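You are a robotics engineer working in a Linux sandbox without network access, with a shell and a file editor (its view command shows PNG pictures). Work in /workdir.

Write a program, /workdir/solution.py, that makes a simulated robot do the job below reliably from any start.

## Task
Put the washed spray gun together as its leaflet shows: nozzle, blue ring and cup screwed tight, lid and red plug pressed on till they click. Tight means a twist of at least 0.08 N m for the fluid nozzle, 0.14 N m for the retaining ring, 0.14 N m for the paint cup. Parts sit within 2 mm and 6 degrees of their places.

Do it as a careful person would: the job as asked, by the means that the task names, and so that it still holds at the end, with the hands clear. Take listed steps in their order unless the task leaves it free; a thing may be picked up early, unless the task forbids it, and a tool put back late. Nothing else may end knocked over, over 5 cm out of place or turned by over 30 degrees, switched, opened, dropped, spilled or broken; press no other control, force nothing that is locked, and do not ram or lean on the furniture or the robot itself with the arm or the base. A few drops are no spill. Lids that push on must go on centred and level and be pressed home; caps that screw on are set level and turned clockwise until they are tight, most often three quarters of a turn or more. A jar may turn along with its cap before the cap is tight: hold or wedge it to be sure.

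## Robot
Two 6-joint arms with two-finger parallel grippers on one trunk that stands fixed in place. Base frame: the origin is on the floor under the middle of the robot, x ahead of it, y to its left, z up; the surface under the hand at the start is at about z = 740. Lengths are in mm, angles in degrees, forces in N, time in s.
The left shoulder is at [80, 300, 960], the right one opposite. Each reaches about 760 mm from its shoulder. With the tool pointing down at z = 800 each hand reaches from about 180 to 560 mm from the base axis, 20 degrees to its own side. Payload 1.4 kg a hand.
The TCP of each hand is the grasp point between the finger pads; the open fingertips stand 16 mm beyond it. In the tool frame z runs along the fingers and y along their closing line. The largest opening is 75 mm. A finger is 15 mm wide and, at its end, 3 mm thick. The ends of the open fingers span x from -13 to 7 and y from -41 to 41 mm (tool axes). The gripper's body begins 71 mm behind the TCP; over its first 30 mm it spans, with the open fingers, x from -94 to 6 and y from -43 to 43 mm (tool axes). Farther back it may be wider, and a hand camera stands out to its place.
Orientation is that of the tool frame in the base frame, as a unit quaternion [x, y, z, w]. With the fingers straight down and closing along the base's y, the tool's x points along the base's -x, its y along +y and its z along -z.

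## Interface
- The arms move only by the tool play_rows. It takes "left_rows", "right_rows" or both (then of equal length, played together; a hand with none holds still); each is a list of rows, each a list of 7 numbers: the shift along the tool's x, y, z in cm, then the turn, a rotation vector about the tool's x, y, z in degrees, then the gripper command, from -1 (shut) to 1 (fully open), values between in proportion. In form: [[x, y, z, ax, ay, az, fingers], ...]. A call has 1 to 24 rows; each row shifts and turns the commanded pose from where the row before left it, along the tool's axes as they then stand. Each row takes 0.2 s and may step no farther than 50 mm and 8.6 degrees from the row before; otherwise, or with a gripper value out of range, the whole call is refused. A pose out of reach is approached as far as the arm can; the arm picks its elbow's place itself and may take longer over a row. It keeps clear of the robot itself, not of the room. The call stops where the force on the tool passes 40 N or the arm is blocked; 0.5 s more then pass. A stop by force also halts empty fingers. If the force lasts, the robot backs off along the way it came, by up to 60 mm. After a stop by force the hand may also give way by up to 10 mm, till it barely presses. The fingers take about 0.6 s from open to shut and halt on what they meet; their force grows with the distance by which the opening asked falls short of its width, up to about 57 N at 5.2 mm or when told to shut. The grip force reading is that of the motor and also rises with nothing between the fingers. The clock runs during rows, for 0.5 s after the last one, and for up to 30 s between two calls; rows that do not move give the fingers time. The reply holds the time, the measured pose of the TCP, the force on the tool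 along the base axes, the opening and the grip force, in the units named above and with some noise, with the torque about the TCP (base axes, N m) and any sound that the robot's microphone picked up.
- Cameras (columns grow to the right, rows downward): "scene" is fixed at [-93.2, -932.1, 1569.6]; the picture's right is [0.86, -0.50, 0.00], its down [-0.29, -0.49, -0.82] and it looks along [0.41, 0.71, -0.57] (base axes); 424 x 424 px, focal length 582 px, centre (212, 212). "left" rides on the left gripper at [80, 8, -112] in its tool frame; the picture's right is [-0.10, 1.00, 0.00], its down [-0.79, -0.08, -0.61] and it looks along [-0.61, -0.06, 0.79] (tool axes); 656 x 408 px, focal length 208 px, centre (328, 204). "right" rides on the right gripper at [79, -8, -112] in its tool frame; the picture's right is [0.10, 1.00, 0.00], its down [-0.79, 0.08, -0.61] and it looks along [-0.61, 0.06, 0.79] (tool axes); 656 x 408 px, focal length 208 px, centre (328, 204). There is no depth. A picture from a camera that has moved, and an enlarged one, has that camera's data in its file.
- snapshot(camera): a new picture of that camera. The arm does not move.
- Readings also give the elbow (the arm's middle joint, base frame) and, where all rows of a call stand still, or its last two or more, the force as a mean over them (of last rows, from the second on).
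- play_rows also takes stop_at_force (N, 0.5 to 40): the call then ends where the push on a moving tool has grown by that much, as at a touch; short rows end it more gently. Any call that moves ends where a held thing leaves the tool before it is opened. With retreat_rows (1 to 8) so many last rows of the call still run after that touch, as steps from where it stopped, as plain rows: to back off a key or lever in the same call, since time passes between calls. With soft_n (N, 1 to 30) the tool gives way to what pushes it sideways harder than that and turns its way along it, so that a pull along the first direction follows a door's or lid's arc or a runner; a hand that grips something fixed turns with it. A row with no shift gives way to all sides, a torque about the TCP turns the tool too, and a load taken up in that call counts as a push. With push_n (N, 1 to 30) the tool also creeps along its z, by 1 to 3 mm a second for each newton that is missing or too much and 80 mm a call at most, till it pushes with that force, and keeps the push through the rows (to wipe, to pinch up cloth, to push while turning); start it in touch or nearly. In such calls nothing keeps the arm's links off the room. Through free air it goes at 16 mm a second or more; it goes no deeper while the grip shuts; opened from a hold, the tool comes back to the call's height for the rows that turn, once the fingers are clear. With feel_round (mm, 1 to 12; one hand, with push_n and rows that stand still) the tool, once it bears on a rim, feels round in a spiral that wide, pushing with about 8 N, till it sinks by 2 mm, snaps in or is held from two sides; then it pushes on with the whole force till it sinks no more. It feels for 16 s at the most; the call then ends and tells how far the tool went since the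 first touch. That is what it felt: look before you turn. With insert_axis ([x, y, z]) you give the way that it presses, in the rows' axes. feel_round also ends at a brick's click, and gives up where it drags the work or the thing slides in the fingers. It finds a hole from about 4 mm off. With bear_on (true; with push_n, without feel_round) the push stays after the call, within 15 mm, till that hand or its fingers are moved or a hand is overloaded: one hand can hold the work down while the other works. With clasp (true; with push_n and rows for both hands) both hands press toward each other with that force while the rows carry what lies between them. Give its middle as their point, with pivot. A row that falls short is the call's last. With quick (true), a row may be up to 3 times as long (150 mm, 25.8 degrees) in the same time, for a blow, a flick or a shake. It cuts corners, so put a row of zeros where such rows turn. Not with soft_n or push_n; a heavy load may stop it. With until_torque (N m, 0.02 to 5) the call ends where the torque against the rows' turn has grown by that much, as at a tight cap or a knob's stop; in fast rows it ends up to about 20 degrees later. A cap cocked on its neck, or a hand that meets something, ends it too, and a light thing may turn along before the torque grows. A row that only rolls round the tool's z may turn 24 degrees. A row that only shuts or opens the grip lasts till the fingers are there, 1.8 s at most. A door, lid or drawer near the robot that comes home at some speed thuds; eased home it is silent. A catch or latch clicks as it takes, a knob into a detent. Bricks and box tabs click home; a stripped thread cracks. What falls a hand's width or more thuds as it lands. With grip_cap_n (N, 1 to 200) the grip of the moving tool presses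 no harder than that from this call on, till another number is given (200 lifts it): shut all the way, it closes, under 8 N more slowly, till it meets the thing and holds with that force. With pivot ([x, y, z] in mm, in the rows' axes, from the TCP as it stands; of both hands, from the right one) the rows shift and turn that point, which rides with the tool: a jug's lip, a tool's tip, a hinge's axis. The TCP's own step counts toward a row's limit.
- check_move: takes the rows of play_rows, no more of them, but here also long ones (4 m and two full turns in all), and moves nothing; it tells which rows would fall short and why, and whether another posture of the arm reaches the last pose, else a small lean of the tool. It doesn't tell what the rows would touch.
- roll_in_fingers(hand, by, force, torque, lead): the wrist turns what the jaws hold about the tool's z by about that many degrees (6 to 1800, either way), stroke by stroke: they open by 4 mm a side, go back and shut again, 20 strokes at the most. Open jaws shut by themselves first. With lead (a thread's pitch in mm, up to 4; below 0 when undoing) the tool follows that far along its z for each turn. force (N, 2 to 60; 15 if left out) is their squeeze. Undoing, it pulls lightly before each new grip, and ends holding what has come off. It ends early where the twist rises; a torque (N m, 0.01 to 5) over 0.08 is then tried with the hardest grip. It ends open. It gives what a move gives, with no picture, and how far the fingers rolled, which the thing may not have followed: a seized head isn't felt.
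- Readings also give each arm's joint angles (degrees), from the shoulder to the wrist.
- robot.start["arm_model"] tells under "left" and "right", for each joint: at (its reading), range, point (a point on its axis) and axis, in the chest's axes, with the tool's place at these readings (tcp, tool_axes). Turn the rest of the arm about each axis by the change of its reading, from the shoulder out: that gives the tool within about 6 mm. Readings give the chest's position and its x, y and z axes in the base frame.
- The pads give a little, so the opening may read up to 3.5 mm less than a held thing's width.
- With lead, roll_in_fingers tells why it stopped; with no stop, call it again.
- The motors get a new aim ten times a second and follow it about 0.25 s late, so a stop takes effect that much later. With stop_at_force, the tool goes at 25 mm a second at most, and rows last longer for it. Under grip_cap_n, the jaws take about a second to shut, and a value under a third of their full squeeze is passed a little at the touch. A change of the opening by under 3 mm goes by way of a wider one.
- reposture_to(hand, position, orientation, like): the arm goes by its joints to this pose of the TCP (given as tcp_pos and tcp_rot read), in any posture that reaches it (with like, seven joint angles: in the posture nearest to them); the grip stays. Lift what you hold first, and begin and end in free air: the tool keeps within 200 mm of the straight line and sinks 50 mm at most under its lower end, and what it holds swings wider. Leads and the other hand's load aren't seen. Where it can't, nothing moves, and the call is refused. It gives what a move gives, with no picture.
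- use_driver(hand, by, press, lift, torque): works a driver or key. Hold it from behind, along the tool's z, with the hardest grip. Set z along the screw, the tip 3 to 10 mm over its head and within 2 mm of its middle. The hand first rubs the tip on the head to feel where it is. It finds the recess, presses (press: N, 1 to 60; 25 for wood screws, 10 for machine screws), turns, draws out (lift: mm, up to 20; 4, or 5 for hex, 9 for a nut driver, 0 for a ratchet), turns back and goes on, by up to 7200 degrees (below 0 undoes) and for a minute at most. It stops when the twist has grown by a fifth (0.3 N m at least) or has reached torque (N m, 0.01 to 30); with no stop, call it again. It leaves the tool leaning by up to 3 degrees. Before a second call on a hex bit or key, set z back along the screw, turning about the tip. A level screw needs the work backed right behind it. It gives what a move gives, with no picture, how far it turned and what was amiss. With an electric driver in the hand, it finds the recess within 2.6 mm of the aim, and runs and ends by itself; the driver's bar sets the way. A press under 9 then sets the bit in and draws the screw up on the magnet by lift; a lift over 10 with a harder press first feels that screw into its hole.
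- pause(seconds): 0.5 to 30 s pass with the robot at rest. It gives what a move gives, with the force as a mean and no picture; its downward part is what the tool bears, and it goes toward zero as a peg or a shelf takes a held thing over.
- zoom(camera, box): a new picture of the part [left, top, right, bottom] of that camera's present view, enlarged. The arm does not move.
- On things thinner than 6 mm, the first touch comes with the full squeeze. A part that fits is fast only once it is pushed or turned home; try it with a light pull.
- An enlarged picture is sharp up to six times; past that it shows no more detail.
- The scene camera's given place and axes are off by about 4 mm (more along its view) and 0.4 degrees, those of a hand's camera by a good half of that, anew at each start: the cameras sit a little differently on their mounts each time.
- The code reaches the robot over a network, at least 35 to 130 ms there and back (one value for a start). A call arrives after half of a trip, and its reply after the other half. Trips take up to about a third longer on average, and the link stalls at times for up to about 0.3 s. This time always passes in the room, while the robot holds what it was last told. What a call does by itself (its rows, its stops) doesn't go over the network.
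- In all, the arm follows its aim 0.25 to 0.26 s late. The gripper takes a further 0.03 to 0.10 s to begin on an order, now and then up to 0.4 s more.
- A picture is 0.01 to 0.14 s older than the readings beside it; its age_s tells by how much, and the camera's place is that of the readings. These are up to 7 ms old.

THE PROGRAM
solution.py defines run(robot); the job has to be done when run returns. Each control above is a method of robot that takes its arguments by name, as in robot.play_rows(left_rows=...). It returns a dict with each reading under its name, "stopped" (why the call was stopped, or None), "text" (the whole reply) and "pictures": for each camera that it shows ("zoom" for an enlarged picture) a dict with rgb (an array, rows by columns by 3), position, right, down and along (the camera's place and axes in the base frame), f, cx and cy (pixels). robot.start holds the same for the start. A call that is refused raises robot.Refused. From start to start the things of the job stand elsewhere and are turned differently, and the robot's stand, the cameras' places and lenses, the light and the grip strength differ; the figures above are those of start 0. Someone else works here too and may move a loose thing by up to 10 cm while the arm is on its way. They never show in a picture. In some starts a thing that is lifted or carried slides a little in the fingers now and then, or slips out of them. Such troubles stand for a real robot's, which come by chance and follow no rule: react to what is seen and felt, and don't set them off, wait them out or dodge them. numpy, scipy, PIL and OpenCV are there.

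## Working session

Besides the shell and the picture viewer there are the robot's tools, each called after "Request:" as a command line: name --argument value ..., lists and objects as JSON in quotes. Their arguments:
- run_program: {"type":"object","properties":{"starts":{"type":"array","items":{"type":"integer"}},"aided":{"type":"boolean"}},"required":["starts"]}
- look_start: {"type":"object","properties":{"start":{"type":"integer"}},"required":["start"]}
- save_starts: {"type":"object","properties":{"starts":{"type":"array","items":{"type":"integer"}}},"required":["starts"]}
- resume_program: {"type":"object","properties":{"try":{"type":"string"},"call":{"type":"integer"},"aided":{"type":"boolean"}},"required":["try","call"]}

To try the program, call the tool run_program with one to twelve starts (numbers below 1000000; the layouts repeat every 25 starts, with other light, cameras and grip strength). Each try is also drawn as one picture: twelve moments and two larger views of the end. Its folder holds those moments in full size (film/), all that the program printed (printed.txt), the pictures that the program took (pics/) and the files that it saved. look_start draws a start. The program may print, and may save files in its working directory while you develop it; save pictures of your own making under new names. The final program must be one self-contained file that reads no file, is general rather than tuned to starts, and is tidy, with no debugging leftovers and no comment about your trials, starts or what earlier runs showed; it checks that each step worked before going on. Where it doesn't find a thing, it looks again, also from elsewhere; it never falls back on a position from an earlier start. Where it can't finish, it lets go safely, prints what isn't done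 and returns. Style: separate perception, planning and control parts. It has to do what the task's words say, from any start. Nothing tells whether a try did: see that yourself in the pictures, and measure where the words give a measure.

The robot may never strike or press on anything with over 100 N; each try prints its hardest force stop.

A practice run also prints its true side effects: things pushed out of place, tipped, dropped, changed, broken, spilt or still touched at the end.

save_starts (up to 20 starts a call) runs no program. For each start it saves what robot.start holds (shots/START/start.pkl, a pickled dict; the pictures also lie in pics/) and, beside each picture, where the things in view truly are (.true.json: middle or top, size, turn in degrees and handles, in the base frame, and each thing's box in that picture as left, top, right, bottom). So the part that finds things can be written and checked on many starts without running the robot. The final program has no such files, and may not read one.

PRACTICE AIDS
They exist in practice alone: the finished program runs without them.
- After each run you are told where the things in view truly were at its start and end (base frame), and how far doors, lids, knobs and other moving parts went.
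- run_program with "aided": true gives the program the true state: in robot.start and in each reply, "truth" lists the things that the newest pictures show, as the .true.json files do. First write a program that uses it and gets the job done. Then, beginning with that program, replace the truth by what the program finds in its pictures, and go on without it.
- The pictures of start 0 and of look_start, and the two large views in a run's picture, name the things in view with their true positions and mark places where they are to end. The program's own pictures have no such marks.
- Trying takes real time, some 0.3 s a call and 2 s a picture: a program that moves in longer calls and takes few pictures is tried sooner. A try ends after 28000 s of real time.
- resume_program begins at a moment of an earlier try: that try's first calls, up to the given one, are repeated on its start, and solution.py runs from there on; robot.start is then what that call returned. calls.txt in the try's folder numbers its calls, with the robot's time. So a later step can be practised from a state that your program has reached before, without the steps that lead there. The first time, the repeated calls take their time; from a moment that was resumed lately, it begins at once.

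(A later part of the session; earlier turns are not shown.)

```bash
cd /workdir && ls && wc -l src/*.py dev/*.py && cat build.sh && cat src/a_geom.py src/k_plan.py
```

```text
build.sh
cache
dev
old
pics
runs
shots
solution.py
src
start0
   271 src/a_geom.py
   141 src/b_calib.py
    90 src/c_table.py
   293 src/d_fit.py
   103 src/e_parts.py
   154 src/f_survey.py
    68 src/g_close.py
    47 src/h_bench.py
   269 src/k_plan.py
   247 src/m_control.py
   185 src/n_scout.py
   225 src/o_fitter.py
    86 src/p_job.py
    44 dev/base.py
     8 dev/calls.py
    18 dev/cam.py
    50 dev/dims.py
    11 dev/e1.py
    31 dev/e2.py
    25 dev/e3.py
    17 dev/e3run.py
    13 dev/e4run.py
    14 dev/e5run.py
    23 dev/e6run.py
    14 dev/e7run.py
     4 dev/ed.py
    21 dev/feas.py
    38 dev/fit.py
    35 dev/kin.py
     5 dev/known1.py
    42 dev/lib.py
    13 dev/mont.py
    20 dev/plot.py
     8 dev/prep.py
     8 dev/prep2.py
    18 dev/prof.py
   138 dev/rec.py
    93 dev/sfm.py
     8 dev/shots.py
     7 dev/track.py
     9 dev/world1.py
     1 dev/x.py
    39 dev/x0.py
  2954 total
cd /workdir
if [ "$1" = final ]; then cat src/*.py > solution.py; else cat src/*.py dev/rec.py ${1:-dev/x.py} > solution.py; fi
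python3 -c "import ast;ast.parse(open('/workdir/solution.py').read())"
"""Puts the spray gun together as its leaflet shows.

Lengths are in mm and angles in degrees, in the base frame unless said otherwise.
"""
import itertools
from dataclasses import dataclass, field, replace

import cv2
import numpy as np
from scipy.sparse.csgraph import connected_components
from scipy.spatial import ConvexHull
from scipy.spatial.transform import Rotation

# =====================================================================================
# Geometry and kinematics
# =====================================================================================

UP = np.array([0.0, 0.0, 1.0])
RAD = np.pi / 180
HANDS = ("left", "right")
SIDE = {"left": 1.0, "right": -1.0}


def unit(v):
    v = np.asarray(v, float)
    return v / np.linalg.norm(v, axis=-1, keepdims=True)


def skew(v):
    """Cross-product matrices of one or many vectors."""
    v = np.asarray(v, float)
    s = np.zeros(v.shape[:-1] + (3, 3))
    s[..., 0, 1], s[..., 0, 2], s[..., 1, 2] = -v[..., 2], v[..., 1], -v[..., 0]
    return s - np.swapaxes(s, -1, -2)


def turn(rotvec):
    """Rotation matrix of a rotation vector in degrees."""
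    return cv2.Rodrigues(np.asarray(rotvec, float) * RAD)[0]


def rotvec(matrix):
    """Rotation vector, in degrees, of a rotation matrix."""
    return Rotation.from_matrix(matrix).as_rotvec(degrees=True)


def nearest_rotation(matrix):
    u, _, vt = np.linalg.svd(matrix)
    return u @ vt


def angle_between(a, b):
    return np.degrees(np.arccos(np.clip(unit(a) @ unit(b), -1, 1)))


def bearing(v):
    return np.degrees(np.arctan2(v[1], v[0]))


def wrap(angle, period=360.0):
    return (angle + period / 2) % period - period / 2


def level_way(heading):
    return np.array([np.cos(heading * RAD), np.sin(heading * RAD), 0.0])


@dataclass
class Pose:
    """A place p and axes R (columns)."""
    p: np.ndarray
    R: np.ndarray

    def __matmul__(self, other):
        return Pose(self.p + self.R @ other.p, self.R @ other.R)

    def inverse(self):
        return Pose(-self.R.T @ self.p, self.R.T)

    def out(self, points):
        """From this frame into its parent."""
        return np.asarray(points, float) @ self.R.T + self.p

    def into(self, points):
        """From the parent into this frame."""
        return (np.asarray(points, float) - self.p) @ self.R

    def shifted(self, by):
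        return Pose(self.p + by, self.R)

    def turned(self, by, about):
        r = turn(by)
        return Pose(about + r @ (self.p - about), r @ self.R)


def tool_axes(heading, lean, roll=0.0):
    """Fingers pointing down, leaned by `lean` toward `heading`; with no roll they close level."""
    down = np.diag([-1.0, 1.0, -1.0])
    return turn([0, 0, heading]) @ turn([0, -lean, 0]) @ down @ turn([0, 0, roll])


def tool_heading(tool):
    return bearing(np.cross(tool.R[:, 1], UP))


class Chain:
    """The six joints of one arm, as the robot describes them."""
    USED = [0, 1, 3, 4, 5, 6]

    def __init__(self, start, hand):
        model = start["arm_model"][hand]
        chest = np.round(start["chest position"])
        self.at = np.array(model["at"])[self.USED]
        self.range = np.array(model["range"])[self.USED]
        self.points = np.array(model["point"])[self.USED] + chest
        self.axes = unit(np.array(model["axis"])[self.USED])
        self.tool = Pose(np.array(model["tcp"]) + chest, nearest_rotation(np.array(model["tool_axes"]).T))

    def frames(self, q):
        """The tool's pose, and a point on and the direction of each joint's axis."""
        R, t = np.eye(3), np.zeros(3)
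        points, axes = np.empty((6, 3)), np.empty((6, 3))
        for i in range(6):
            points[i], axes[i] = R @ self.points[i] + t, R @ self.axes[i]
            r = turn(self.axes[i] * (q[i] - self.at[i]))
            t = t + R @ (self.points[i] - r @ self.points[i])
            R = R @ r
        return Pose(t, R) @ self.tool, points, axes

    def pose(self, q):
        return self.frames(q)[0]

    def jacobian(self, q, point=None):
        """Shift of a point on the tool (mm) and turn of the tool (degrees) per degree of each joint."""
        tool, points, axes = self.frames(q)
        lever = (tool.p if point is None else point) - points
        return np.vstack([(skew(axes) @ lever[..., None])[..., 0].T * RAD, axes.T])

    def solve(self, goal, guess):
        """Joint angles near the guess that give this pose, or None."""
        q = np.array(guess, float)
        for _ in range(30):
            tool = self.pose(q)
            miss = np.r_[goal.p - tool.p, cv2.Rodrigues(goal.R @ tool.R.T)[0].ravel() / RAD]
            if np.abs(miss).max() < 2e-3:
                return q
            jac = self.jacobian(q)
            step = np.linalg.solve(jac.T @ jac + 1e-3 * np.eye(6), jac.T @ miss)
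            q += step * min(1.0, 20 / np.abs(step).max())
        return None

    def margin(self, q):
        """How far the nearest joint is from its end."""
        return np.minimum(q - self.range[:, 0], self.range[:, 1] - q).min()

    def weight(self, q):
        """Rough torque (N m) of the arm's own weight on each joint."""
        tool, points, axes = self.frames(q)
        centres = np.array([points[0], (points[1] + points[2]) / 2, (points[2] + points[3]) / 2,
                            points[4], points[5], tool.out([-40, 0, -100])])
        newtons = np.array([0, 14.4, 9.6, 4.6, 3.9, 7.8])
        lever = np.array([newtons[j:] @ (centres[j:] - points[j]) for j in range(6)]) / 1000
        return axes[:, 1] * lever[:, 0] - axes[:, 0] * lever[:, 1]


class ArmModel:
    """Where a hand and its camera truly are for given motor readings.

    Its parameters: six joint offsets, three compliances (shoulder, elbow, wrist), the play of
    the joints, and the shift and turn of the camera on its mount.
    """
    PRIOR = np.r_[np.zeros(6), 0.04, 0.04, 0.3, 0.12, np.zeros(6)]
    SPREAD = np.r_[0.6, 0.6, 0.8, 3, 3, 3, 0.03, 0.04, 0.1, 0.05, 2, 2, 2, 0.2, 0.2, 0.2]

    def __init__(self, start, hand):
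        self.chain = Chain(start, hand)
        self.given_mount = self.chain.tool.inverse() @ camera_pose(start["pictures"][hand])
        self.params = self.PRIOR.copy()
        self.stand = Pose(np.zeros(3), np.eye(3))       # sets the robot upright over the bench
        self.trim = np.zeros(3)                         # a local correction, from the last look at the gun

    def error_basis(self, q, slack):
        """Joint errors per unit of the first ten parameters. slack: where each link rests in its play, -1 to 1."""
        load = self.chain.weight(q)
        held = np.tanh(load / 0.15)
        basis = np.zeros((6, 10))
        basis[:, :6] = np.eye(6)
        basis[1, 6], basis[2, 7], basis[3:, 8] = load[1], load[2], load[3:]
        basis[:, 9] = held + (1 - np.abs(held)) * slack * [1, 1, 1, 0.5, 0.5, 0.5]
        return basis

    def true_angles(self, q, slack):
        return q + self.error_basis(q, slack) @ self.params[:10]

    def tool(self, q, slack):
        return (self.stand @ self.chain.pose(self.true_angles(q, slack))).shifted(self.trim)

    def mount(self):
        return Pose(self.given_mount.p + self.params[10:13], turn(self.params[13:]) @ self.given_mount.R)

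    def motor_angles(self, goal, guess, slack=0.0):
        """The readings at which the tool truly has this pose, or None."""
        true = self.chain.solve(self.stand.inverse() @ goal.shifted(-self.trim), guess)
        if true is None:
            return None
        q = true.copy()
        for _ in range(2):
            q += true - self.true_angles(q, slack)
        return q


def camera_pose(picture):
    axes = np.array([picture["right"], picture["down"], picture["along"]], float).T
    return Pose(np.array(picture["position"], float), nearest_rotation(axes))


@dataclass
class View:
    """A picture of a hand's camera, with the state of the arm that took it."""
    rgb: np.ndarray
    f: float
    centre: np.ndarray
    hand: str
    q: np.ndarray
    slack: np.ndarray
    opening: float
    tool: Pose = None
    camera: Pose = None
    foreign: tuple = None       # the pose and opening of the other hand, where that is in the picture

    def project(self, points):
        """Pixels and depths of points."""
        local = self.camera.into(points)
        depth = np.maximum(local[..., 2:], 1e-6)
        return self.f * local[..., :2] / depth + self.centre, local[..., 2]

    def rays(self, pixels):
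        xy = (np.asarray(pixels, float) - self.centre) / self.f
        return unit(np.concatenate([xy, np.ones_like(xy[..., :1])], -1)) @ self.camera.R.T

    def shows(self, pixels, border=0):
        height, width = self.rgb.shape[:2]
        u, v = pixels[..., 0], pixels[..., 1]
        return (u >= border) & (v >= border) & (u <= width - 1 - border) & (v <= height - 1 - border)


def box_corners(x, y, z):
    return np.array([[a, b, c] for a in x for b in y for c in z], float)


FINGER_SECTIONS = ((16, -6.5, 7, 2.6), (-6, -26, 7, 8.5), (-58, -70, 7, 40), (-72, -70, 7, 40))    # z, x from, x to, thickness
FINGER_CORNER = np.array([7.0, 0.0, 16.0])      # the lowest point of the fingers when the hand leans


def hand_solids(opening):
    """Convex pieces of the gripper, in the tool frame: the tips and roots of the fingers, and the body."""
    solids = []
    for sections in (FINGER_SECTIONS[:2], FINGER_SECTIONS[1:]):
        for side in (1, -1):
            solids.append(np.array([(x, side * (opening / 2 + y), z) for z, low, high, thick in sections
                                    for x, y in ((low, 0), (high, 0), (low + thick / 8, thick), (high - thick / 3, thick))]))
    return solids + [box_corners((-94, 6), (-45, 45), (-69, -101)), box_corners((-78, -10), (-34, 34), (-100, -190))]


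def hand_mask(view, grow):
    """True where the camera's own hand may cover the picture, grown by so many pixels."""
    mask = np.zeros(view.rgb.shape[:2], np.uint8)
    for solid in hand_solids(view.opening):
        pixels = np.clip(view.project(view.tool.out(solid))[0], -2e4, 2e4)
        cv2.fillConvexPoly(mask, cv2.convexHull(np.round(pixels).astype(np.int32)), 1)
    return cv2.dilate(mask, np.ones((2 * grow + 1,) * 2, np.uint8)) > 0


# =====================================================================================
# Planning: what is in the way
# =====================================================================================

@dataclass
class Obstacle:
    """A box, or with `round` a cylinder about its z, grown by `pad`."""
    pose: Pose
    half: tuple
    pad: float = 0.0
    round: bool = False


def rod(a, b, radius):
    along = unit(np.subtract(b, a) + 1e-6)
    across = unit(np.cross(along, [0.6, 0.48, 0.64]))
    axes = np.array([across, np.cross(along, across), along]).T
    return Obstacle(Pose(np.add(a, b) / 2, axes), (0, 0, np.linalg.norm(np.subtract(b, a)) / 2), radius)


def drum(frame, radius, low, high):
    return Obstacle(frame @ upright([0, 0, (low + high) / 2]), (radius, radius, (high - low) / 2), round=True)


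def block(frame, x, y, z):
    return Obstacle(frame @ upright(np.mean([x, y, z], axis=1)), np.ptp([x, y, z], axis=1) / 2)


class Room:
    """A set of obstacles that tells the distance to the nearest."""

    def __init__(self, obstacles):
        self.places = np.array([o.pose.p for o in obstacles])[:, None]
        self.axes = np.array([o.pose.R for o in obstacles])
        self.halves = np.array([o.half for o in obstacles], float)[:, None]
        self.pads = np.array([o.pad for o in obstacles])[:, None]
        self.round = np.array([o.round for o in obstacles])

    def distance(self, points):
        local = np.abs((points - self.places) @ self.axes)
        local[self.round, :, 0] = np.hypot(local[self.round, :, 0], local[self.round, :, 1])
        local[self.round, :, 1] = 0
        beyond = local - self.halves
        return (np.linalg.norm(np.maximum(beyond, 0), axis=2) + np.minimum(beyond.max(2), 0) - self.pads).min(0)


def gun_obstacles(gun):
    """gun: the frame at the top of the head, with x toward the handle."""
    aside, height = INLET_FROM_HEAD
    inlet = gun @ upright([-aside, 0, height])
    handle = gun @ Pose(np.array([71.5, 0, -112.5]), turn([0, 14.4, 0]))
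    rods = [((128, 0, -125), (148, 0, -130), 8), ((15, 0, -52), (92, 0, -65), 10), ((-15, 0, -76), (-aside, 0, -76), 11),
            ((0, -28, -103), (0, 28, -103), 11)]
    return ([drum(gun, 7, -21, 0), drum(gun, 18, -145, -20.7), drum(inlet, 7, -13, 0), drum(inlet, 11, -35, -12),
             block(handle, (-59, 59), (-12, 12), (-16, 16)),
             block(gun, (50, 90), (-28, 28), (-181, -96)), block(gun, (-32, 112), (-42, 42), (-181, -174))]
            + [rod(gun.out(a), gun.out(b), radius) for a, b, radius in rods])


def body_obstacle(body):
    return drum(body.pose, body.shape.radius, body.shape.bottom, body.shape.top)


CAMERA_BALL = (np.array([84.0, 0.0, -118.0]), 25.0)


def arm_obstacles(arm, q):
    """One arm as it stands in the way of the other, with the berth that the robot keeps between them."""
    tool, joints = arm.model.tool(q, 0.0), arm.model.stand.out(arm.chain.frames(q)[1])
    wide = arm.opening / 2
    solids = [rod(joints[1], joints[2], 50), rod(joints[2], joints[3], 45), rod(joints[3], joints[4], 42),
              rod(joints[4], tool.out([-44, 0, -110]), 42), block(tool, (-94, 8), (-wide - 40, wide + 40), (-101, -50)),
              block(tool, (-60, 7), (-wide - 25, wide + 25), (-50, -20)), block(tool, (-25, 7), (-wide - 10, wide + 10), (-20, 16)),
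              rod(tool.out([0, 0, -120]), tool.out(CAMERA_BALL[0]), CAMERA_BALL[1])]
    return [replace(solid, pad=solid.pad + 25) for solid in solids]


def strung(a, b, count):
    return np.linspace(np.array(a, float), np.array(b, float), count)


def finger_points(opening):
    """Points on the edges of the fingers, in the tool frame."""
    edges = [strung(a, b, 5) for solid in hand_solids(opening)[:4] for a, b in zip(solid[:4], solid[4:])]
    return np.vstack(edges)


def bulk_balls(model, q):
    """Balls that cover the arm and the hand, but for the fingers."""
    tool, joints = model.tool(q, 0.0), model.stand.out(model.chain.frames(q)[1])
    plate = [(x, y, -85) for x in (-80, -44, -8) for y in (-31, 0, 31)]
    groups = [(tool.out(plate), 22), (tool.out(strung((10, 0, -120), (60, 0, -120), 3)), 18), (tool.out([CAMERA_BALL[0]]), CAMERA_BALL[1]),
              (strung(tool.out([-44, 0, -120]), joints[4], 3), 40), (strung(joints[4], joints[3], 3), 42), (strung(joints[3], joints[2], 7), 45)]
    return np.vstack([g for g, _ in groups]), np.concatenate([np.full(len(g), radius) for g, radius in groups])


def load_points(body):
    """Points round a held body, in its pose's parent frame."""
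    angles = np.radians(np.arange(0, 360, 30))
    heights = np.linspace(0, body.shape.top, 4)
    return body.pose.out([(body.shape.radius * np.cos(a), body.shape.radius * np.sin(a), z) for a in angles for z in heights])


# =====================================================================================
# Planning: grasps, viewpoints and paths
# =====================================================================================

FINGER_GAP = 6.0        # between each open finger and the part, where there is room
LEANS = range(10, 56, 5)


@dataclass
class Grasp:
    take: float         # the heading of the hand where it takes the part
    lean: float
    opening: float
    lift: np.ndarray    # the way from there into free air
    put: float = 0.0    # its heading at the gun
    span: tuple = ()    # the headings that it can have there


def grasp_pose(part, foot, heading, lean):
    """The tool's pose that holds the part, whose lowest point is at foot, between the fingertips."""
    axes = tool_axes(heading, lean)
    ahead = np.clip(7 * np.cos(lean * RAD) - 0.15 * lean, 0, 5)
    return Pose(foot + part.pinch * UP - ahead * level_way(heading) - axes @ FINGER_CORNER, axes)


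class Planner:
    """Judges the poses of one arm among obstacles."""
    BERTH = 16.0        # kept on the way

    def __init__(self, arm, obstacles):
        self.arm, self.model, self.room = arm, arm.model, Room(obstacles)
        self.shoulder = arm.chain.points[0]

    def angles(self, pose):
        """Joint angles for a pose, or None."""
        facing = bearing(pose.p - self.shoulder)
        q = self.model.motor_angles(pose, np.array([-facing, 25, 90, 30, 90, 0.0]))
        return q if q is not None and self.arm.chain.margin(q) > 3 and q[2] > 15 else None

    def clearances(self, q, opening, load=None, graze=0.0):
        """How far the fingers, with what they hold, and the rest of the arm stay from everything.

        The fingers count as `graze` higher than they are, where they are meant to come near what is below.
        """
        tool = self.model.tool(q, 0.0)
        tips = finger_points(opening) if load is None else np.vstack([finger_points(opening), load_points(load)])
        centres, radii = bulk_balls(self.model, q)
        gaps = self.room.distance(np.vstack([tool.out(tips) + graze * UP, centres]))
        return gaps[:len(tips)].min(), (gaps[len(tips):] - radii).min()

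    def clearance(self, q):
        return min(self.clearances(q, self.arm.opening, self.arm.load))

    def cost(self, pose, opening, tip_room=6.0):
        """Low for a pose well within reach and well clear; infinite for one that cannot be had."""
        q = self.angles(pose)
        if q is None:
            return np.inf
        tips, bulk = self.clearances(q, opening, graze=4.0)
        if tips < tip_room / 3 or bulk < 4:
            return np.inf
        tight = [1 - self.arm.chain.margin(q) / 20, 1 - (q[2] - 15) / 35, 1 - tips / tip_room, 1 - bulk / 25]
        return float((np.maximum(tight, 0) ** 2).sum())

    def facing(self, point):
        return bearing(point - self.shoulder)

    def is_free(self, start, goal):
        """Whether the straight way between two postures keeps its berth, or near its ends what they have."""
        tools = [self.arm.chain.pose(q) for q in (start, goal)]
        length = np.linalg.norm(tools[1].p - tools[0].p) + 3 * np.abs(goal - start).max()
        first, last = (min(gap, 0.7 * gap) for gap in map(self.clearance, (start, goal)))
        return all(self.clearance(start + t * (goal - start)) >= min(self.BERTH, first + 0.06 * t * length, last + 0.06 * (1 - t) * length)
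                   for t in np.linspace(0, 1, int(length / 20) + 3)[1:-1])

    def path(self, goal):
        """Joint angles to pass on a free way to the goal, ending with it; or None."""
        start = self.arm.q
        if self.clearance(goal) < 1:
            return None
        if self.is_free(start, goal):
            return [goal]
        exits, entries = ([end] + [q for q in self.retreats(end) if self.is_free(end, q)] for end in (start, goal))
        ways = [[a, *between, b] for a in exits for b in entries for between in ([], [self.rest_angles()])]
        for way in sorted(ways, key=lambda w: np.abs(np.diff([start, *w, goal], axis=0)).max(1).sum()):
            if all(self.is_free(a, b) for a, b in zip(way, way[1:])):
                return [q for q in way if q is not start and q is not goal] + [goal]
        return None

    def retreats(self, q):
        """Postures in free air above and behind this one."""
        tool = self.model.tool(q, 0.0)
        back = -level_way(self.facing(tool.p))
        shifts = [UP * up + back * far for up, far in ((50, 0), (110, 20), (180, 60), (20, 80), (100, 130), (260, 100))]
        return [q for q in (self.angles(tool.shifted(shift)) for shift in shifts) if q is not None and self.clearance(q) > self.BERTH]

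    def rest_angles(self):
        side = SIDE[self.arm.hand]
        return self.angles(Pose(np.array([300, side * 340, 1000.0]), tool_axes(side * 5, 30)))

    def blockage(self, eye, body):
        """Zero where the eye has a free sight of the body; it grows as obstacles come between."""
        way = unit(eye - body.middle)
        line = strung(body.middle + way * (body.shape.reach + 20), eye - way * 50, 20)
        return max(0.0, 1 - self.room.distance(line).min() / min(body.shape.radius + 6, 20))

    def viewpoint(self, point, headings, elevations, distances, dislike):
        """Joint angles from which the camera sees the point below its fingers, or None. dislike: a cost for each place of the camera."""
        best, best_cost = None, np.inf
        for heading, elevation, distance in itertools.product(headings, elevations, distances):
            eye = point - distance * (level_way(heading) * np.cos(elevation * RAD) - UP * np.sin(elevation * RAD))
            for below in (22, 32, 12):
                cost = dislike(eye) + distance / 500 + abs(below - 22) / 100
                if cost < best_cost:
                    axes = tool_axes(heading, 52.4 - elevation + below)
                    pose = Pose(eye - axes @ self.model.mount().p, axes)
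                    cost += self.cost(pose, self.arm.opening, tip_room=40)
                    if cost < best_cost:
                        best, best_cost = pose, cost
        return None if best is None else self.angles(best)

    def turning_span(self, part, foot, lean):
        """The widest run of headings in which the hand can hold the part at this place, and the cost of each."""
        headings = self.facing(foot) + np.arange(-70, 71, 10)
        costs = np.array([self.cost(grasp_pose(part, foot, heading, lean), part.width + 2 * FINGER_GAP) for heading in headings])
        runs = [list(run) for good, run in itertools.groupby(range(len(costs)), lambda n: costs[n] < 0.45) if good]
        run = max(runs, key=len, default=[])
        return headings[run], costs[run]

    def best_turning(self, part, foot):
        """The lean at which the hand can turn the part farthest at this place, and the lowest and highest heading; or None."""
        spans = [(lean, self.turning_span(part, foot, lean)[0]) for lean in LEANS]
        lean, span = max(spans, key=lambda pair: min(len(pair[1]), 14) - abs(pair[0] - 28) / 15)
        return (lean, span[0], span[-1]) if len(span) > 3 else None

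    def takes(self, part, body, lean, gap):
        """The ways to take the part at this lean and lift it clear, as (cost, grasp)."""
        foot, opening, facing = body.pose.p, part.width + 2 * gap, self.facing(body.pose.p)
        for aside in wrap(body.yaw - facing, 60) + np.array([-60, 0, 60]) if part.by_flats else np.arange(-90, 91, 10):
            pose = grasp_pose(part, foot, facing + aside, lean)
            cost = self.cost(pose, opening) + ((lean - 30) / 50) ** 2 + (aside / 200) ** 2
            for slant in (0.0, 0.6) if np.isfinite(cost) else ():
                lift = (part.shape.top - part.pinch + 25) * (UP - slant * level_way(facing + aside))
                worst = max(self.cost(pose.shifted(lift * share), opening) for share in (0.5, 1))
                if np.isfinite(worst):
                    yield cost + worst / 2 + slant / 4, Grasp(facing + aside, lean, opening, lift)
                    break

    def grasp(self, part, body, seat, yaw, gap):
        """The best way to take the part and bring it to a seat, or None. yaw: how it should stand there, or None."""
        best, best_cost = None, np.inf
        for lean in LEANS:
            takes = list(self.takes(part, body, lean, gap))
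            span, costs = self.turning_span(part, seat, lean) if takes else ((), ())
            if len(span) < (5 if part.fit == "screw" else 1):
                continue
            middle = (span[0] + span[-1]) / 2
            for cost, grasp in takes:
                wanted = middle if yaw is None else middle + wrap(grasp.take + yaw - body.yaw - middle, 180)
                put = float(np.clip(wanted, span[0], span[-1]))
                cost += np.interp(put, span, costs) + ((put - middle) / 70) ** 2 + (put != wanted) + max(0, 1 - np.ptp(span) / 70)
                if cost < best_cost:
                    best, best_cost = replace(grasp, put=put, span=(span[0], span[-1])), cost
        return best
```

```bash
cd /workdir && cat src/m_control.py
```

```text
# =====================================================================================
# Control: one arm
# =====================================================================================

class Trouble(Exception):
    """A step did not go as it should."""


def blend(a, b, t):
    return Pose(a.p + t * (b.p - a.p), turn(t * rotvec(b.R @ a.R.T)) @ a.R)


def eased(count):
    """Shares of a way, one for each row, that start and end gently."""
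    speeds = np.minimum(1.0, np.minimum(np.arange(1, count + 1), np.arange(count, 0, -1)) / 2.5)
    return np.cumsum(speeds) / speeds.sum()


class Arm:
    """Moves one hand in true coordinates, and takes its pictures."""
    FULL_OPENING = 75.0
    FRICTION = np.array([0.06, 0.17, 0.1, 0.2, 0.15, 0.22])     # how far each joint trails its aim

    def __init__(self, robot, hand):
        self.robot, self.hand = robot, hand
        self.model = ArmModel(robot.start, hand)
        self.chain = self.model.chain
        self.q, self.slack = self.chain.at.copy(), np.zeros(6)
        self.read(robot.start)
        self.aim = self.q.copy()            # the joint angles that the last command asks for
        self.doubt = 1.0                    # how unsure that is, as a share of the scatter of one move
        self.grip = 2 * self.opening / self.FULL_OPENING - 1
        self.load = None                    # the held body, in the tool's frame
        self.load_width = 0.0
        self.heard = []

    def read(self, reply):
        read = Pose(np.array(reply[self.hand + "_tcp_pos"]), Rotation.from_quat(reply[self.hand + "_tcp_rot"]).as_matrix())
        coarse = np.array(reply[self.hand + "_joint angles"])[Chain.USED]
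        q = self.chain.solve(read, coarse)
        self.moved_to(coarse if q is None else q)
        self.opening = reply[self.hand + "_opening"]
        self.force = np.array(reply[self.hand + "_force"])
        self.torque = np.array(reply[self.hand + "_wrist_torque"])

    def moved_to(self, q):
        """Each link trails its motor within the joint's play."""
        self.slack = np.clip(self.slack - (q - self.q) / ArmModel.PRIOR[9], -1, 1)
        self.q = q

    @property
    def tool(self):
        return self.model.tool(self.q, self.slack)

    @property
    def held(self):
        return Body(self.load.shape, self.tool @ self.load.pose)

    @held.setter
    def held(self, body):
        self.load = Body(body.shape, self.tool.inverse() @ body.pose)

    def play(self, aims, rest=0, **options):
        """Commands these joint angles, a row each, and then rows that stand still. Returns why it stopped short, or None."""
        aims = list(aims) + [None] * rest
        for first in range(0, len(aims), 24):
            rows, before = [], self.chain.pose(self.aim)
            for q in aims[first:first + 24]:
                row = np.zeros(6)
                if q is not None:       # the robot takes shifts to a tenth of a millimetre
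                    step = before.inverse() @ self.chain.pose(q)
                    row = np.round(np.r_[step.p / 10, rotvec(step.R)], 2)
                    before, self.aim = before @ Pose(10 * row[:3], turn(row[3:])), q
                rows.append([*row.tolist(), float(np.clip(self.grip, -1, 1))])
            reply = self.robot.play_rows(**{self.hand + "_rows": rows}, **options)
            self.read(reply)
            self.heard += [reply["heard"]] if reply.get("heard") else []
            stopped = reply["stopped"] or next((line for line in reply["text"].splitlines() if "out of reach" in line), None)
            exact = self.chain.solve(before, self.aim)
            if stopped or exact is None:
                self.aim, self.doubt = self.q.copy(), 2.0
            else:
                self.aim = exact
            if self.load and self.opening < self.load_width / 2:
                self.load = None
                raise Trouble("the part slipped out of the fingers")
            if stopped:
                return stopped
        return None

    def learn(self, expected, way):
        """Where the joints come to rest in free air tells what the command truly asks for."""
        self.doubt += 0.04 + np.abs(way).max() / 40
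        gain = self.doubt / (1 + self.doubt)
        self.aim, self.doubt = self.aim + gain * (self.q - expected), self.doubt * (1 - gain)

    def joint_rows(self, start, goal, step=40.0, swing=7.5):
        for count in range(1, 200):
            aims = [start + t * (goal - start) for t in eased(count)]
            poses = [self.chain.pose(q) for q in [start] + aims]
            if all(np.linalg.norm(b.p - a.p) <= step and np.linalg.norm(rotvec(b.R @ a.R.T)) <= swing
                   for a, b in zip(poses, poses[1:])):
                return aims

    def go_joints(self, path, rest=0):
        """A move through free air by way of these joint angles."""
        way = path[-1] - ([self.q] + path)[-2]
        corners = [self.aim] + path[:-1] + [path[-1] + np.sign(way) * self.FRICTION]
        stopped = self.play([q for a, b in zip(corners, corners[1:]) for q in self.joint_rows(a, b)], rest)
        if not stopped:
            self.learn(path[-1], way)
        return stopped

    def angles_for(self, goal, guess=None):
        """The motor angles for a true pose that is approached from where the arm stands."""
        q = self.model.motor_angles(goal, self.q if guess is None else guess, self.slack)
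        if q is None or self.chain.margin(q) < 1.5:
            raise Trouble("a pose is out of reach")
        way = self.model.true_angles(q, self.slack) - self.model.true_angles(self.q, self.slack)
        slack = np.where(np.abs(way) > 0.03, -np.sign(way), self.slack)
        return q + self.model.true_angles(q, self.slack) - self.model.true_angles(q, slack)

    def follow(self, poses, start=None, free=True, rest=0, **options):
        """Takes the tool through true poses, a row each, leading each joint by its friction."""
        aims, first = [], self.q if start is None else self.angles_for(start)
        before = first
        for pose in poses:
            q = self.angles_for(pose, before)
            aims.append(q + np.clip(4 * (q - before) / max(np.abs(q - before).max(), 0.2), -1, 1) * self.FRICTION)
            before = q
        stopped = self.play(aims, rest, **options)
        if free and not stopped:
            self.learn(before, before - first)
        return stopped

    def go_line(self, goal, speed=100.0, start=None, **options):
        """A straight move at about this speed (mm a second)."""
        start = start or self.tool
        count = max(np.linalg.norm(goal.p - start.p) / (0.2 * speed), np.linalg.norm(rotvec(goal.R @ start.R.T)) / 6)
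        return self.follow([blend(start, goal, t) for t in eased(int(np.ceil(count + 1.5)))], start, **options)

    def feel_way(self, goal, force=15.0):
        """A slow straight move that gives up where it meets something. Friction alone can stop it once."""
        if all(self.go_line(goal, 25, stop_at_force=force) for _ in range(3)):
            raise Trouble("something is in the hand's way")

    def go_round(self, start, point, angle, sink=0.0, step=6.0, **options):
        """Turns the tool from the start pose about the upright through a point, sinking as it goes."""
        shares = eased(int(np.ceil(abs(angle) / step + 1.5)))
        return self.follow([start.turned(UP * angle * t, point).shifted(-UP * sink * t) for t in shares], start, **options)

    def settle(self, goal, point=FINGER_CORNER, across=0.6, height=1.0, tries=10):
        """Brings a point of the tool to its place in the goal pose; each move scatters, so it may take several. Returns the miss."""
        for _ in range(tries):
            miss = goal.out(point) - self.tool.out(point)
            there = np.hypot(*miss[:2]) < across and abs(miss[2]) < height and np.linalg.norm(rotvec(goal.R @ self.tool.R.T)) < 1
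            if there or self.force[2] > 10 and miss[2] < 0:
                break
            self.go_line(goal, 25) if np.linalg.norm(miss) > 4 else self.follow([goal])
        return goal.out(point) - self.tool.out(point)

    def set_opening(self, opening):
        self.grip, self.load = float(np.clip(2 * opening / self.FULL_OPENING - 1, -1, 1)), None
        self.play([], rest=2, grip_cap_n=200)

    def squeeze(self, force):
        self.grip = -1.0
        self.play([], rest=2, grip_cap_n=force)

    def grip_part(self, part, force):
        self.squeeze(force)
        if not -4.5 < self.opening - part.width < 3.5:
            raise Trouble(f"the fingers did not get the {part.name}")

    def take(self, part, body):
        """Shuts the fingers on a part, which they draw to their middle."""
        self.grip_part(part, part.squeeze)
        local = self.tool.inverse() @ body.pose
        self.load, self.load_width = Body(body.shape, local.shifted(-local.p * [0, 1, 0])), self.opening

    def picture(self, box=None):
        """A view from the hand's camera, enlarged to the box if one is given."""
        if box is None:
            picture = self.robot.snapshot(camera=self.hand)["pictures"][self.hand]
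        else:
            picture = self.robot.zoom(camera=self.hand, box=[int(round(v)) for v in box])["pictures"]["zoom"]
        q = self.chain.solve(camera_pose(picture) @ self.model.given_mount.inverse(), self.q)
        if q is not None:
            self.moved_to(q)
        return self.view(picture)

    def view(self, picture):
        tool = self.tool
        return View(np.asarray(picture["rgb"]), picture["f"], np.array([picture["cx"], picture["cy"]]) - 0.5, self.hand,
                    self.q.copy(), self.slack.copy(), self.opening, tool, tool @ self.model.mount())

    def wide_view(self):
        """What the camera would take in as it stands, without a new picture."""
        return self.view(self.robot.start["pictures"][self.hand])

    def picture_of(self, point, radius):
        """An enlarged view of the ball round a point."""
        wide = self.wide_view()
        height, width = wide.rgb.shape[:2]
        ball = point + radius * np.vstack([wide.camera.R.T, -wide.camera.R.T])
        pixels = wide.project(ball)[0]
        low, high = pixels.min(0), pixels.max(0)
        half = np.array([width, height]) / 2 * np.clip(((high - low) / [width, height]).max(), 1 / 6, 0.98)
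        middle = np.clip((low + high) / 2, half, [width, height] - half)
        return self.picture([*(middle - half), *(middle + half)])


class Mover:
    """Takes the two arms from place to place without touching anything."""

    def __init__(self, robot, bench):
        self.arms = [Arm(robot, hand) for hand in HANDS]
        self.bench = bench

    def other(self, arm):
        return self.arms[1 - self.arms.index(arm)]

    def nearest_first(self, point):
        return sorted(self.arms, key=lambda arm: np.linalg.norm(point - arm.chain.points[0]))

    def planner(self, arm, without=None):
        other = self.other(arm)
        load = [body_obstacle(other.held)] if other.load else []
        return Planner(arm, self.bench.obstacles(without) + arm_obstacles(other, other.q) + load)

    def travel(self, arm, goal):
        """Takes the arm on a free way to a pose or to joint angles."""
        planner = self.planner(arm)
        q = planner.angles(goal) if isinstance(goal, Pose) else goal
        path = None if q is None else planner.path(q)
        if path is None:
            raise Trouble("there is no free way")
        if arm.go_joints(path):
            raise Trouble("a move was stopped")

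    def rest(self, arm):
        arm.model.trim = np.zeros(3)
        q = self.planner(arm).rest_angles()
        if np.abs(q - arm.q).max() > 3:
            self.travel(arm, q)
```

```bash
cd /workdir && cat src/o_fitter.py src/p_job.py
```

```text
# =====================================================================================
# Control: fitting a part
# =====================================================================================

class Fitter:
    """One hand's work on one part, from the table to its seat on the gun."""
    GIVE = 0.17             # mm by which the hand is higher than it reads, for each newton that it bears down with
    HARD_GRIP = 45.0
    THREAD_TURNS = 3.0

    def __init__(self, mover, scout, bench, part):
        self.mover, self.scout, self.bench, self.part = mover, scout, bench, part
        self.arm, self.grasp = None, None

    # ---- taking

    def choose_grasp(self, body):
        """Chooses the hand, and its way of taking the part to the gun. Returns whether there is one."""
        bench, part = self.bench, PARTS[self.part.name]
        self.part = part = replace(part, pinch=max(part.pinch, bench.table + 1 - body.pose.p[2]))
        yaw = bearing(bench.gun.R[:, 0]) if part.lined_up else None
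        for arm, gap in itertools.product(self.mover.nearest_first(body.pose.p), (FINGER_GAP, 3.5)):
            self.arm, self.grasp = arm, Planner(arm, bench.obstacles(part.name)).grasp(part, body, bench.over_place(part, part.seat), yaw, gap)
            if self.grasp:
                self.mover.rest(self.mover.other(arm))
                return True
        return False

    def taking(self, body):
        """The tool's pose that takes the part where it is this body."""
        heading = self.grasp.take + self.part.by_flats * wrap(body.yaw - self.grasp.take, 60)
        return grasp_pose(self.part, body.pose.p, heading, self.grasp.lean)

    def reach_down(self, goal, lift):
        """Brings the open fingers from free air round the part."""
        self.arm.go_line(goal.shifted(lift))
        self.arm.feel_way(goal.shifted(unit(lift) * 3))
        if np.linalg.norm(self.arm.settle(goal, across=0.8)) > 3:
            raise Trouble(f"the fingers do not get round the {self.part.name}")

    def spot(self, span):
        body = self.bench.loose[self.part.name]
        fit = self.scout.spot(self.arm.picture_of(body.middle, body.shape.reach + span + 4), self.part, body, span)
        if fit is None:
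            raise Trouble(f"the {self.part.name} is not where it was")
        self.bench.loose[self.part.name] = fit.body
        return fit.body

    def pick(self):
        arm, part, grasp = self.arm, self.part, self.grasp
        arm.set_opening(grasp.opening)
        self.mover.travel(arm, self.taking(self.bench.loose[part.name]).shifted(grasp.lift))
        self.reach_down(self.taking(self.spot(8)), grasp.lift)
        body = self.spot(2)
        arm.settle(self.taking(body), across=0.8)
        arm.take(part, body)
        del self.bench.loose[part.name]
        low = arm.tool
        arm.feel_way(low.shifted(UP * 16))
        arm.go_line(low.shifted(grasp.lift + UP * 16), 60)

    # ---- setting on

    def holding(self, height):
        """The tool's pose in which the held part stands upright at this height over its place."""
        tool, held = self.arm.tool, self.arm.held
        level = rotvec(Rotation.align_vectors([UP], [held.axis])[0].as_matrix())
        tool = tool.turned(level, held.pose.p)
        heading = self.grasp.put
        if self.part.lined_up:
            wanted = tool_heading(tool) + self.bench.out_of_line(held.turned(level))
            heading = np.clip(heading + wrap(wanted - heading, 180), *self.grasp.span)
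        tool = tool.turned(UP * wrap(heading - tool_heading(tool)), held.pose.p)
        return tool.shifted(self.bench.over_place(self.part, height) - held.pose.p)

    @property
    def height(self):
        return self.bench.bearings(self.part, self.arm.held)[1] + self.GIVE * max(self.arm.force[2], 0)

    def bring(self):
        top = self.bench.stack(self.part.place).shape.top
        self.mover.travel(self.arm, self.holding(top + 24))
        self.scout.post_watcher(self.arm, self.bench.over_place(self.part, top))
        self.scout.find_held(self.arm, self.part)
        self.arm.settle(self.holding(top + 6), self.arm.load.pose.p, across=1.0, height=2.0)

    def line_up(self, height):
        """Holds the part over its place till the cameras agree that it is."""
        for _ in range(3):
            self.arm.settle(self.holding(height), self.arm.load.pose.p)
            self.scout.find_held(self.arm, self.part)
            aside, _, tilt = self.bench.bearings(self.part, self.arm.held)
            if aside < 1.3 and tilt < 2:
                return

    def lower(self):
        """Lowers the part step by step till it rests or jams. Returns the height that it gets to."""
        arm, part, aim = self.arm, self.part, self.height
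        force = 13 if part.fit == "press" else 8
        lowest = part.rest - 2.5 * (part.pinch > 0)
        while aim > lowest and (arm.force[2] < force or self.height < aim + 2):
            start, aim = self.holding(aim), max(aim - 2.5, lowest)
            if arm.go_line(self.holding(aim), 10, start=start, free=False, stop_at_force=force + 7) and self.height > aim + 2:
                break
        return self.height

    def set_on(self):
        """Gets the held part down to where it rests on the gun."""
        height = self.part.entry + 3
        for _ in range(6):
            self.line_up(height)
            reached = self.lower()
            if reached < self.part.rest + 2:
                self.ease_off()
                self.scout.find_held(self.arm, self.part)
                _, reached, tilt = self.bench.bearings(self.part, self.arm.held)
                if reached < self.part.rest + 2.2 and tilt < 5:
                    return
            height = min(reached + 4, self.part.entry + 4)
            self.arm.go_line(self.holding(height), 20)
        raise Trouble(f"the {self.part.name} does not go on")

    def ease_off(self):
        """Stops bearing down."""
        for _ in range(3):
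            if self.arm.force[2] > 4:
                self.arm.follow([self.arm.tool.shifted(UP * self.GIVE * self.arm.force[2])], free=False)

    def press_home(self):
        arm, aim = self.arm, self.height
        arm.squeeze(self.HARD_GRIP)
        while not arm.heard and arm.force[2] < 28 and aim > self.part.seat - 25:
            aim -= 2
            arm.follow([self.holding(aim)], free=False, rest=2)
        self.ease_off()

    def withdraw(self):
        """Opens the fingers and lifts them off the gun."""
        arm = self.arm
        arm.set_opening(self.part.width + 2 * FINGER_GAP)
        stack = self.bench.stack(self.part.place)
        arm.go_line(arm.tool.shifted(UP * (stack.pose.p[2] + stack.shape.top + 20 - arm.tool.out(FINGER_CORNER)[2])), 40)

    def let_go(self, height):
        """Leaves the held part on the gun, where it should now stand at this height."""
        self.bench.fitted[self.part.name] = Body(self.part.shape, upright(self.bench.over_place(self.part, height), self.arm.held.yaw))
        self.withdraw()

    # ---- turning

    def start_thread(self):
        """The first stroke, in the grip that brought the part."""
        self.mover.rest(self.mover.other(self.arm))
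        start = self.holding(self.part.rest - 1.5)
        self.arm.go_round(start, self.arm.held.pose.p, self.grasp.span[0] - tool_heading(start), free=False, until_torque=self.part.torque)
        self.ease_off()

    def strokes(self, angle):
        """Turns the part where it stands on the gun by this angle (clockwise if negative), stroke by stroke.

        Ends early where a screwed part resists in two strokes running, and returns whether it did.
        """
        arm, part, fitted = self.arm, self.part, self.bench.fitted
        self.mover.rest(self.mover.other(arm))
        turning = Planner(arm, self.bench.obstacles(part.name)).best_turning(part, self.bench.over_place(part, part.seat))
        if turning is None:
            raise Trouble(f"there is no room to turn the {part.name}")
        lean, low, high = turning
        way, end, resisted = np.sign(angle), None, 0
        arm.set_opening(part.width + 2 * FINGER_GAP)
        while angle * way > 0.5 and resisted < 2:
            body, last_end = fitted[part.name], end
            stroke = min(angle * way, high - low)
            start = (low + high) / 2 - way * stroke / 2
            start += part.by_flats * way * ((way * (body.yaw - start) + 5) % 60 - 5)
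            pose = grasp_pose(part, body.pose.p, start, lean)
            if last_end is None:
                lift = UP * (self.bench.stack(part.place).shape.top + 20 - self.bench.bearings(part, body)[1] - part.pinch)
                self.mover.travel(arm, pose.shifted(lift))
                self.reach_down(pose, lift)
            else:
                arm.go_round(grasp_pose(part, body.pose.p, last_end, lean), body.pose.p, start - last_end, step=8)
                arm.settle(pose, across=1.0, height=1.2)
            turned, stopped = self.stroke(pose, body, np.clip(start + way * stroke, low, high) - start, gently=resisted > 0)
            resisted = (resisted + 1 if abs(turned) < 30 else 1) if stopped else 0
            angle, end = angle - (turned if part.fit == "screw" else angle), start + turned
        self.withdraw()
        return resisted == 2

    def stroke(self, pose, body, angle, gently):
        """Grips the part in this pose, turns it and lets go. Returns how far the hand turned, and whether the part resisted."""
        arm, part = self.arm, self.part
        screwed, height = part.fit == "screw", self.bench.bearings(part, body)[1]
        lead = screwed * (part.rest - part.seat) / self.THREAD_TURNS / 360
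        arm.grip_part(part, self.HARD_GRIP if screwed else part.squeeze)
        before = tool_heading(arm.tool)
        stopped = arm.go_round(pose, body.pose.p, angle, -lead * angle, step=3 if gently else 6, free=False,
                               until_torque=(part.torque or 0.3) * (2 if angle > 0 else 1))
        turned = wrap(tool_heading(arm.tool) - before)
        arm.set_opening(part.width + 2 * FINGER_GAP)
        place = self.bench.over_place(part, np.clip(height + lead * turned, part.seat, part.rest))
        self.bench.fitted[part.name] = Body(part.shape, upright(place, tool_heading(arm.tool) if part.by_flats else body.yaw + turned))
        return turned, bool(stopped)

    # ---- checking

    def is_seated(self):
        """Looks at the part on the gun, from another side too if it seems amiss."""
        bench, part, seen = self.bench, self.part, None
        for apart in (60, 40):
            body = self.scout.find_fitted(self.arm, part, apart)
            if body:
                seen, (aside, height, tilt) = body, bench.bearings(part, body)
                if aside < 2.6 and abs(height - part.seat) < 1.7 and tilt < 4.5:
                    place = np.array([*(body.pose.p if aside > 0.8 and part.fit == "set" else bench.over_place(part, 0))[:2],
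                                      bench.over_place(part, part.seat)[2]])
                    bench.fitted[part.name] = Body(part.shape, upright(place, body.yaw))
                    return True
        if seen is None:
            del bench.fitted[part.name]
            raise Trouble(f"the {part.name} is not on the gun")
        bench.fitted[part.name] = seen
        return False


# =====================================================================================
# The job
# =====================================================================================

class Job:
    ATTEMPTS = 6

    def __init__(self, robot):
        self.bench = Bench(table=740.0)
        self.mover = Mover(robot, self.bench)
        self.scout = Scout(self.mover, self.bench)
        self.done = []

    def fitter(self, name):
        return Fitter(self.mover, self.scout, self.bench, PARTS[name])

    def carry_out(self):
        for name in PARTS:
            if name not in self.done:
                self.keep_trying(name)
                self.done.append(name)
        for arm in self.mover.arms:
            self.mover.rest(arm)

    def keep_trying(self, name):
        for attempt in range(self.ATTEMPTS):
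            try:
                return self.mount(name, attempt)
            except Trouble as trouble:
                print(f"{name}: {trouble}")
                self.recover(name)
        raise Trouble(f"the {name} could not be fitted")

    def mount(self, name, attempt):
        bench, fitter = self.bench, self.fitter(name)
        if name not in bench.loose or not self.scout.all_in_place(bench.loose[name].pose.p):
            self.scout.survey()
        if name not in bench.loose:
            raise Trouble("it is not to be seen")
        if not fitter.choose_grasp(bench.loose[name]):
            raise Trouble("no hand can take it")
        fitter.pick()
        fitter.bring()
        fitter.arm.heard.clear()
        fitter.set_on()
        part = fitter.part
        if part.fit == "press":
            fitter.press_home()
        if part.fit == "screw":
            fitter.start_thread()
        fitter.let_go(part.rest if part.fit == "screw" else part.seat)
        if name == "ring":
            self.line_up_cap(fitter.arm)
        if part.fit == "screw" and not fitter.strokes(-5 * 360):
            raise Trouble("it does not get tight")
        if not fitter.is_seated():
            raise Trouble("it is not seated")
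        if name in ("air cap", "ring"):
            self.line_up_cap(fitter.arm)

    def line_up_cap(self, arm):
        fitter = self.fitter("air cap")
        fitter.arm, fitter.part = arm, replace(fitter.part, pinch=14)
        for _ in range(4):
            if not fitter.is_seated():
                raise Trouble("the air cap is not seated")
            angle = self.bench.out_of_line(self.bench.fitted["air cap"])
            if abs(angle) < 2.5:
                return
            fitter.strokes(angle)
        raise Trouble("the air cap does not stay in line")

    def recover(self, name):
        if any(arm.load for arm in self.mover.arms) or name in self.bench.fitted:
            raise RuntimeError("no recovery yet")
        for arm in self.mover.arms:
            arm.set_opening(arm.opening + 15)
            arm.go_line(arm.tool.shifted(UP * 30), 40)
            self.mover.rest(arm)
        self.bench.loose.pop(name, None)


def run(robot):
    Job(robot).carry_out()
```

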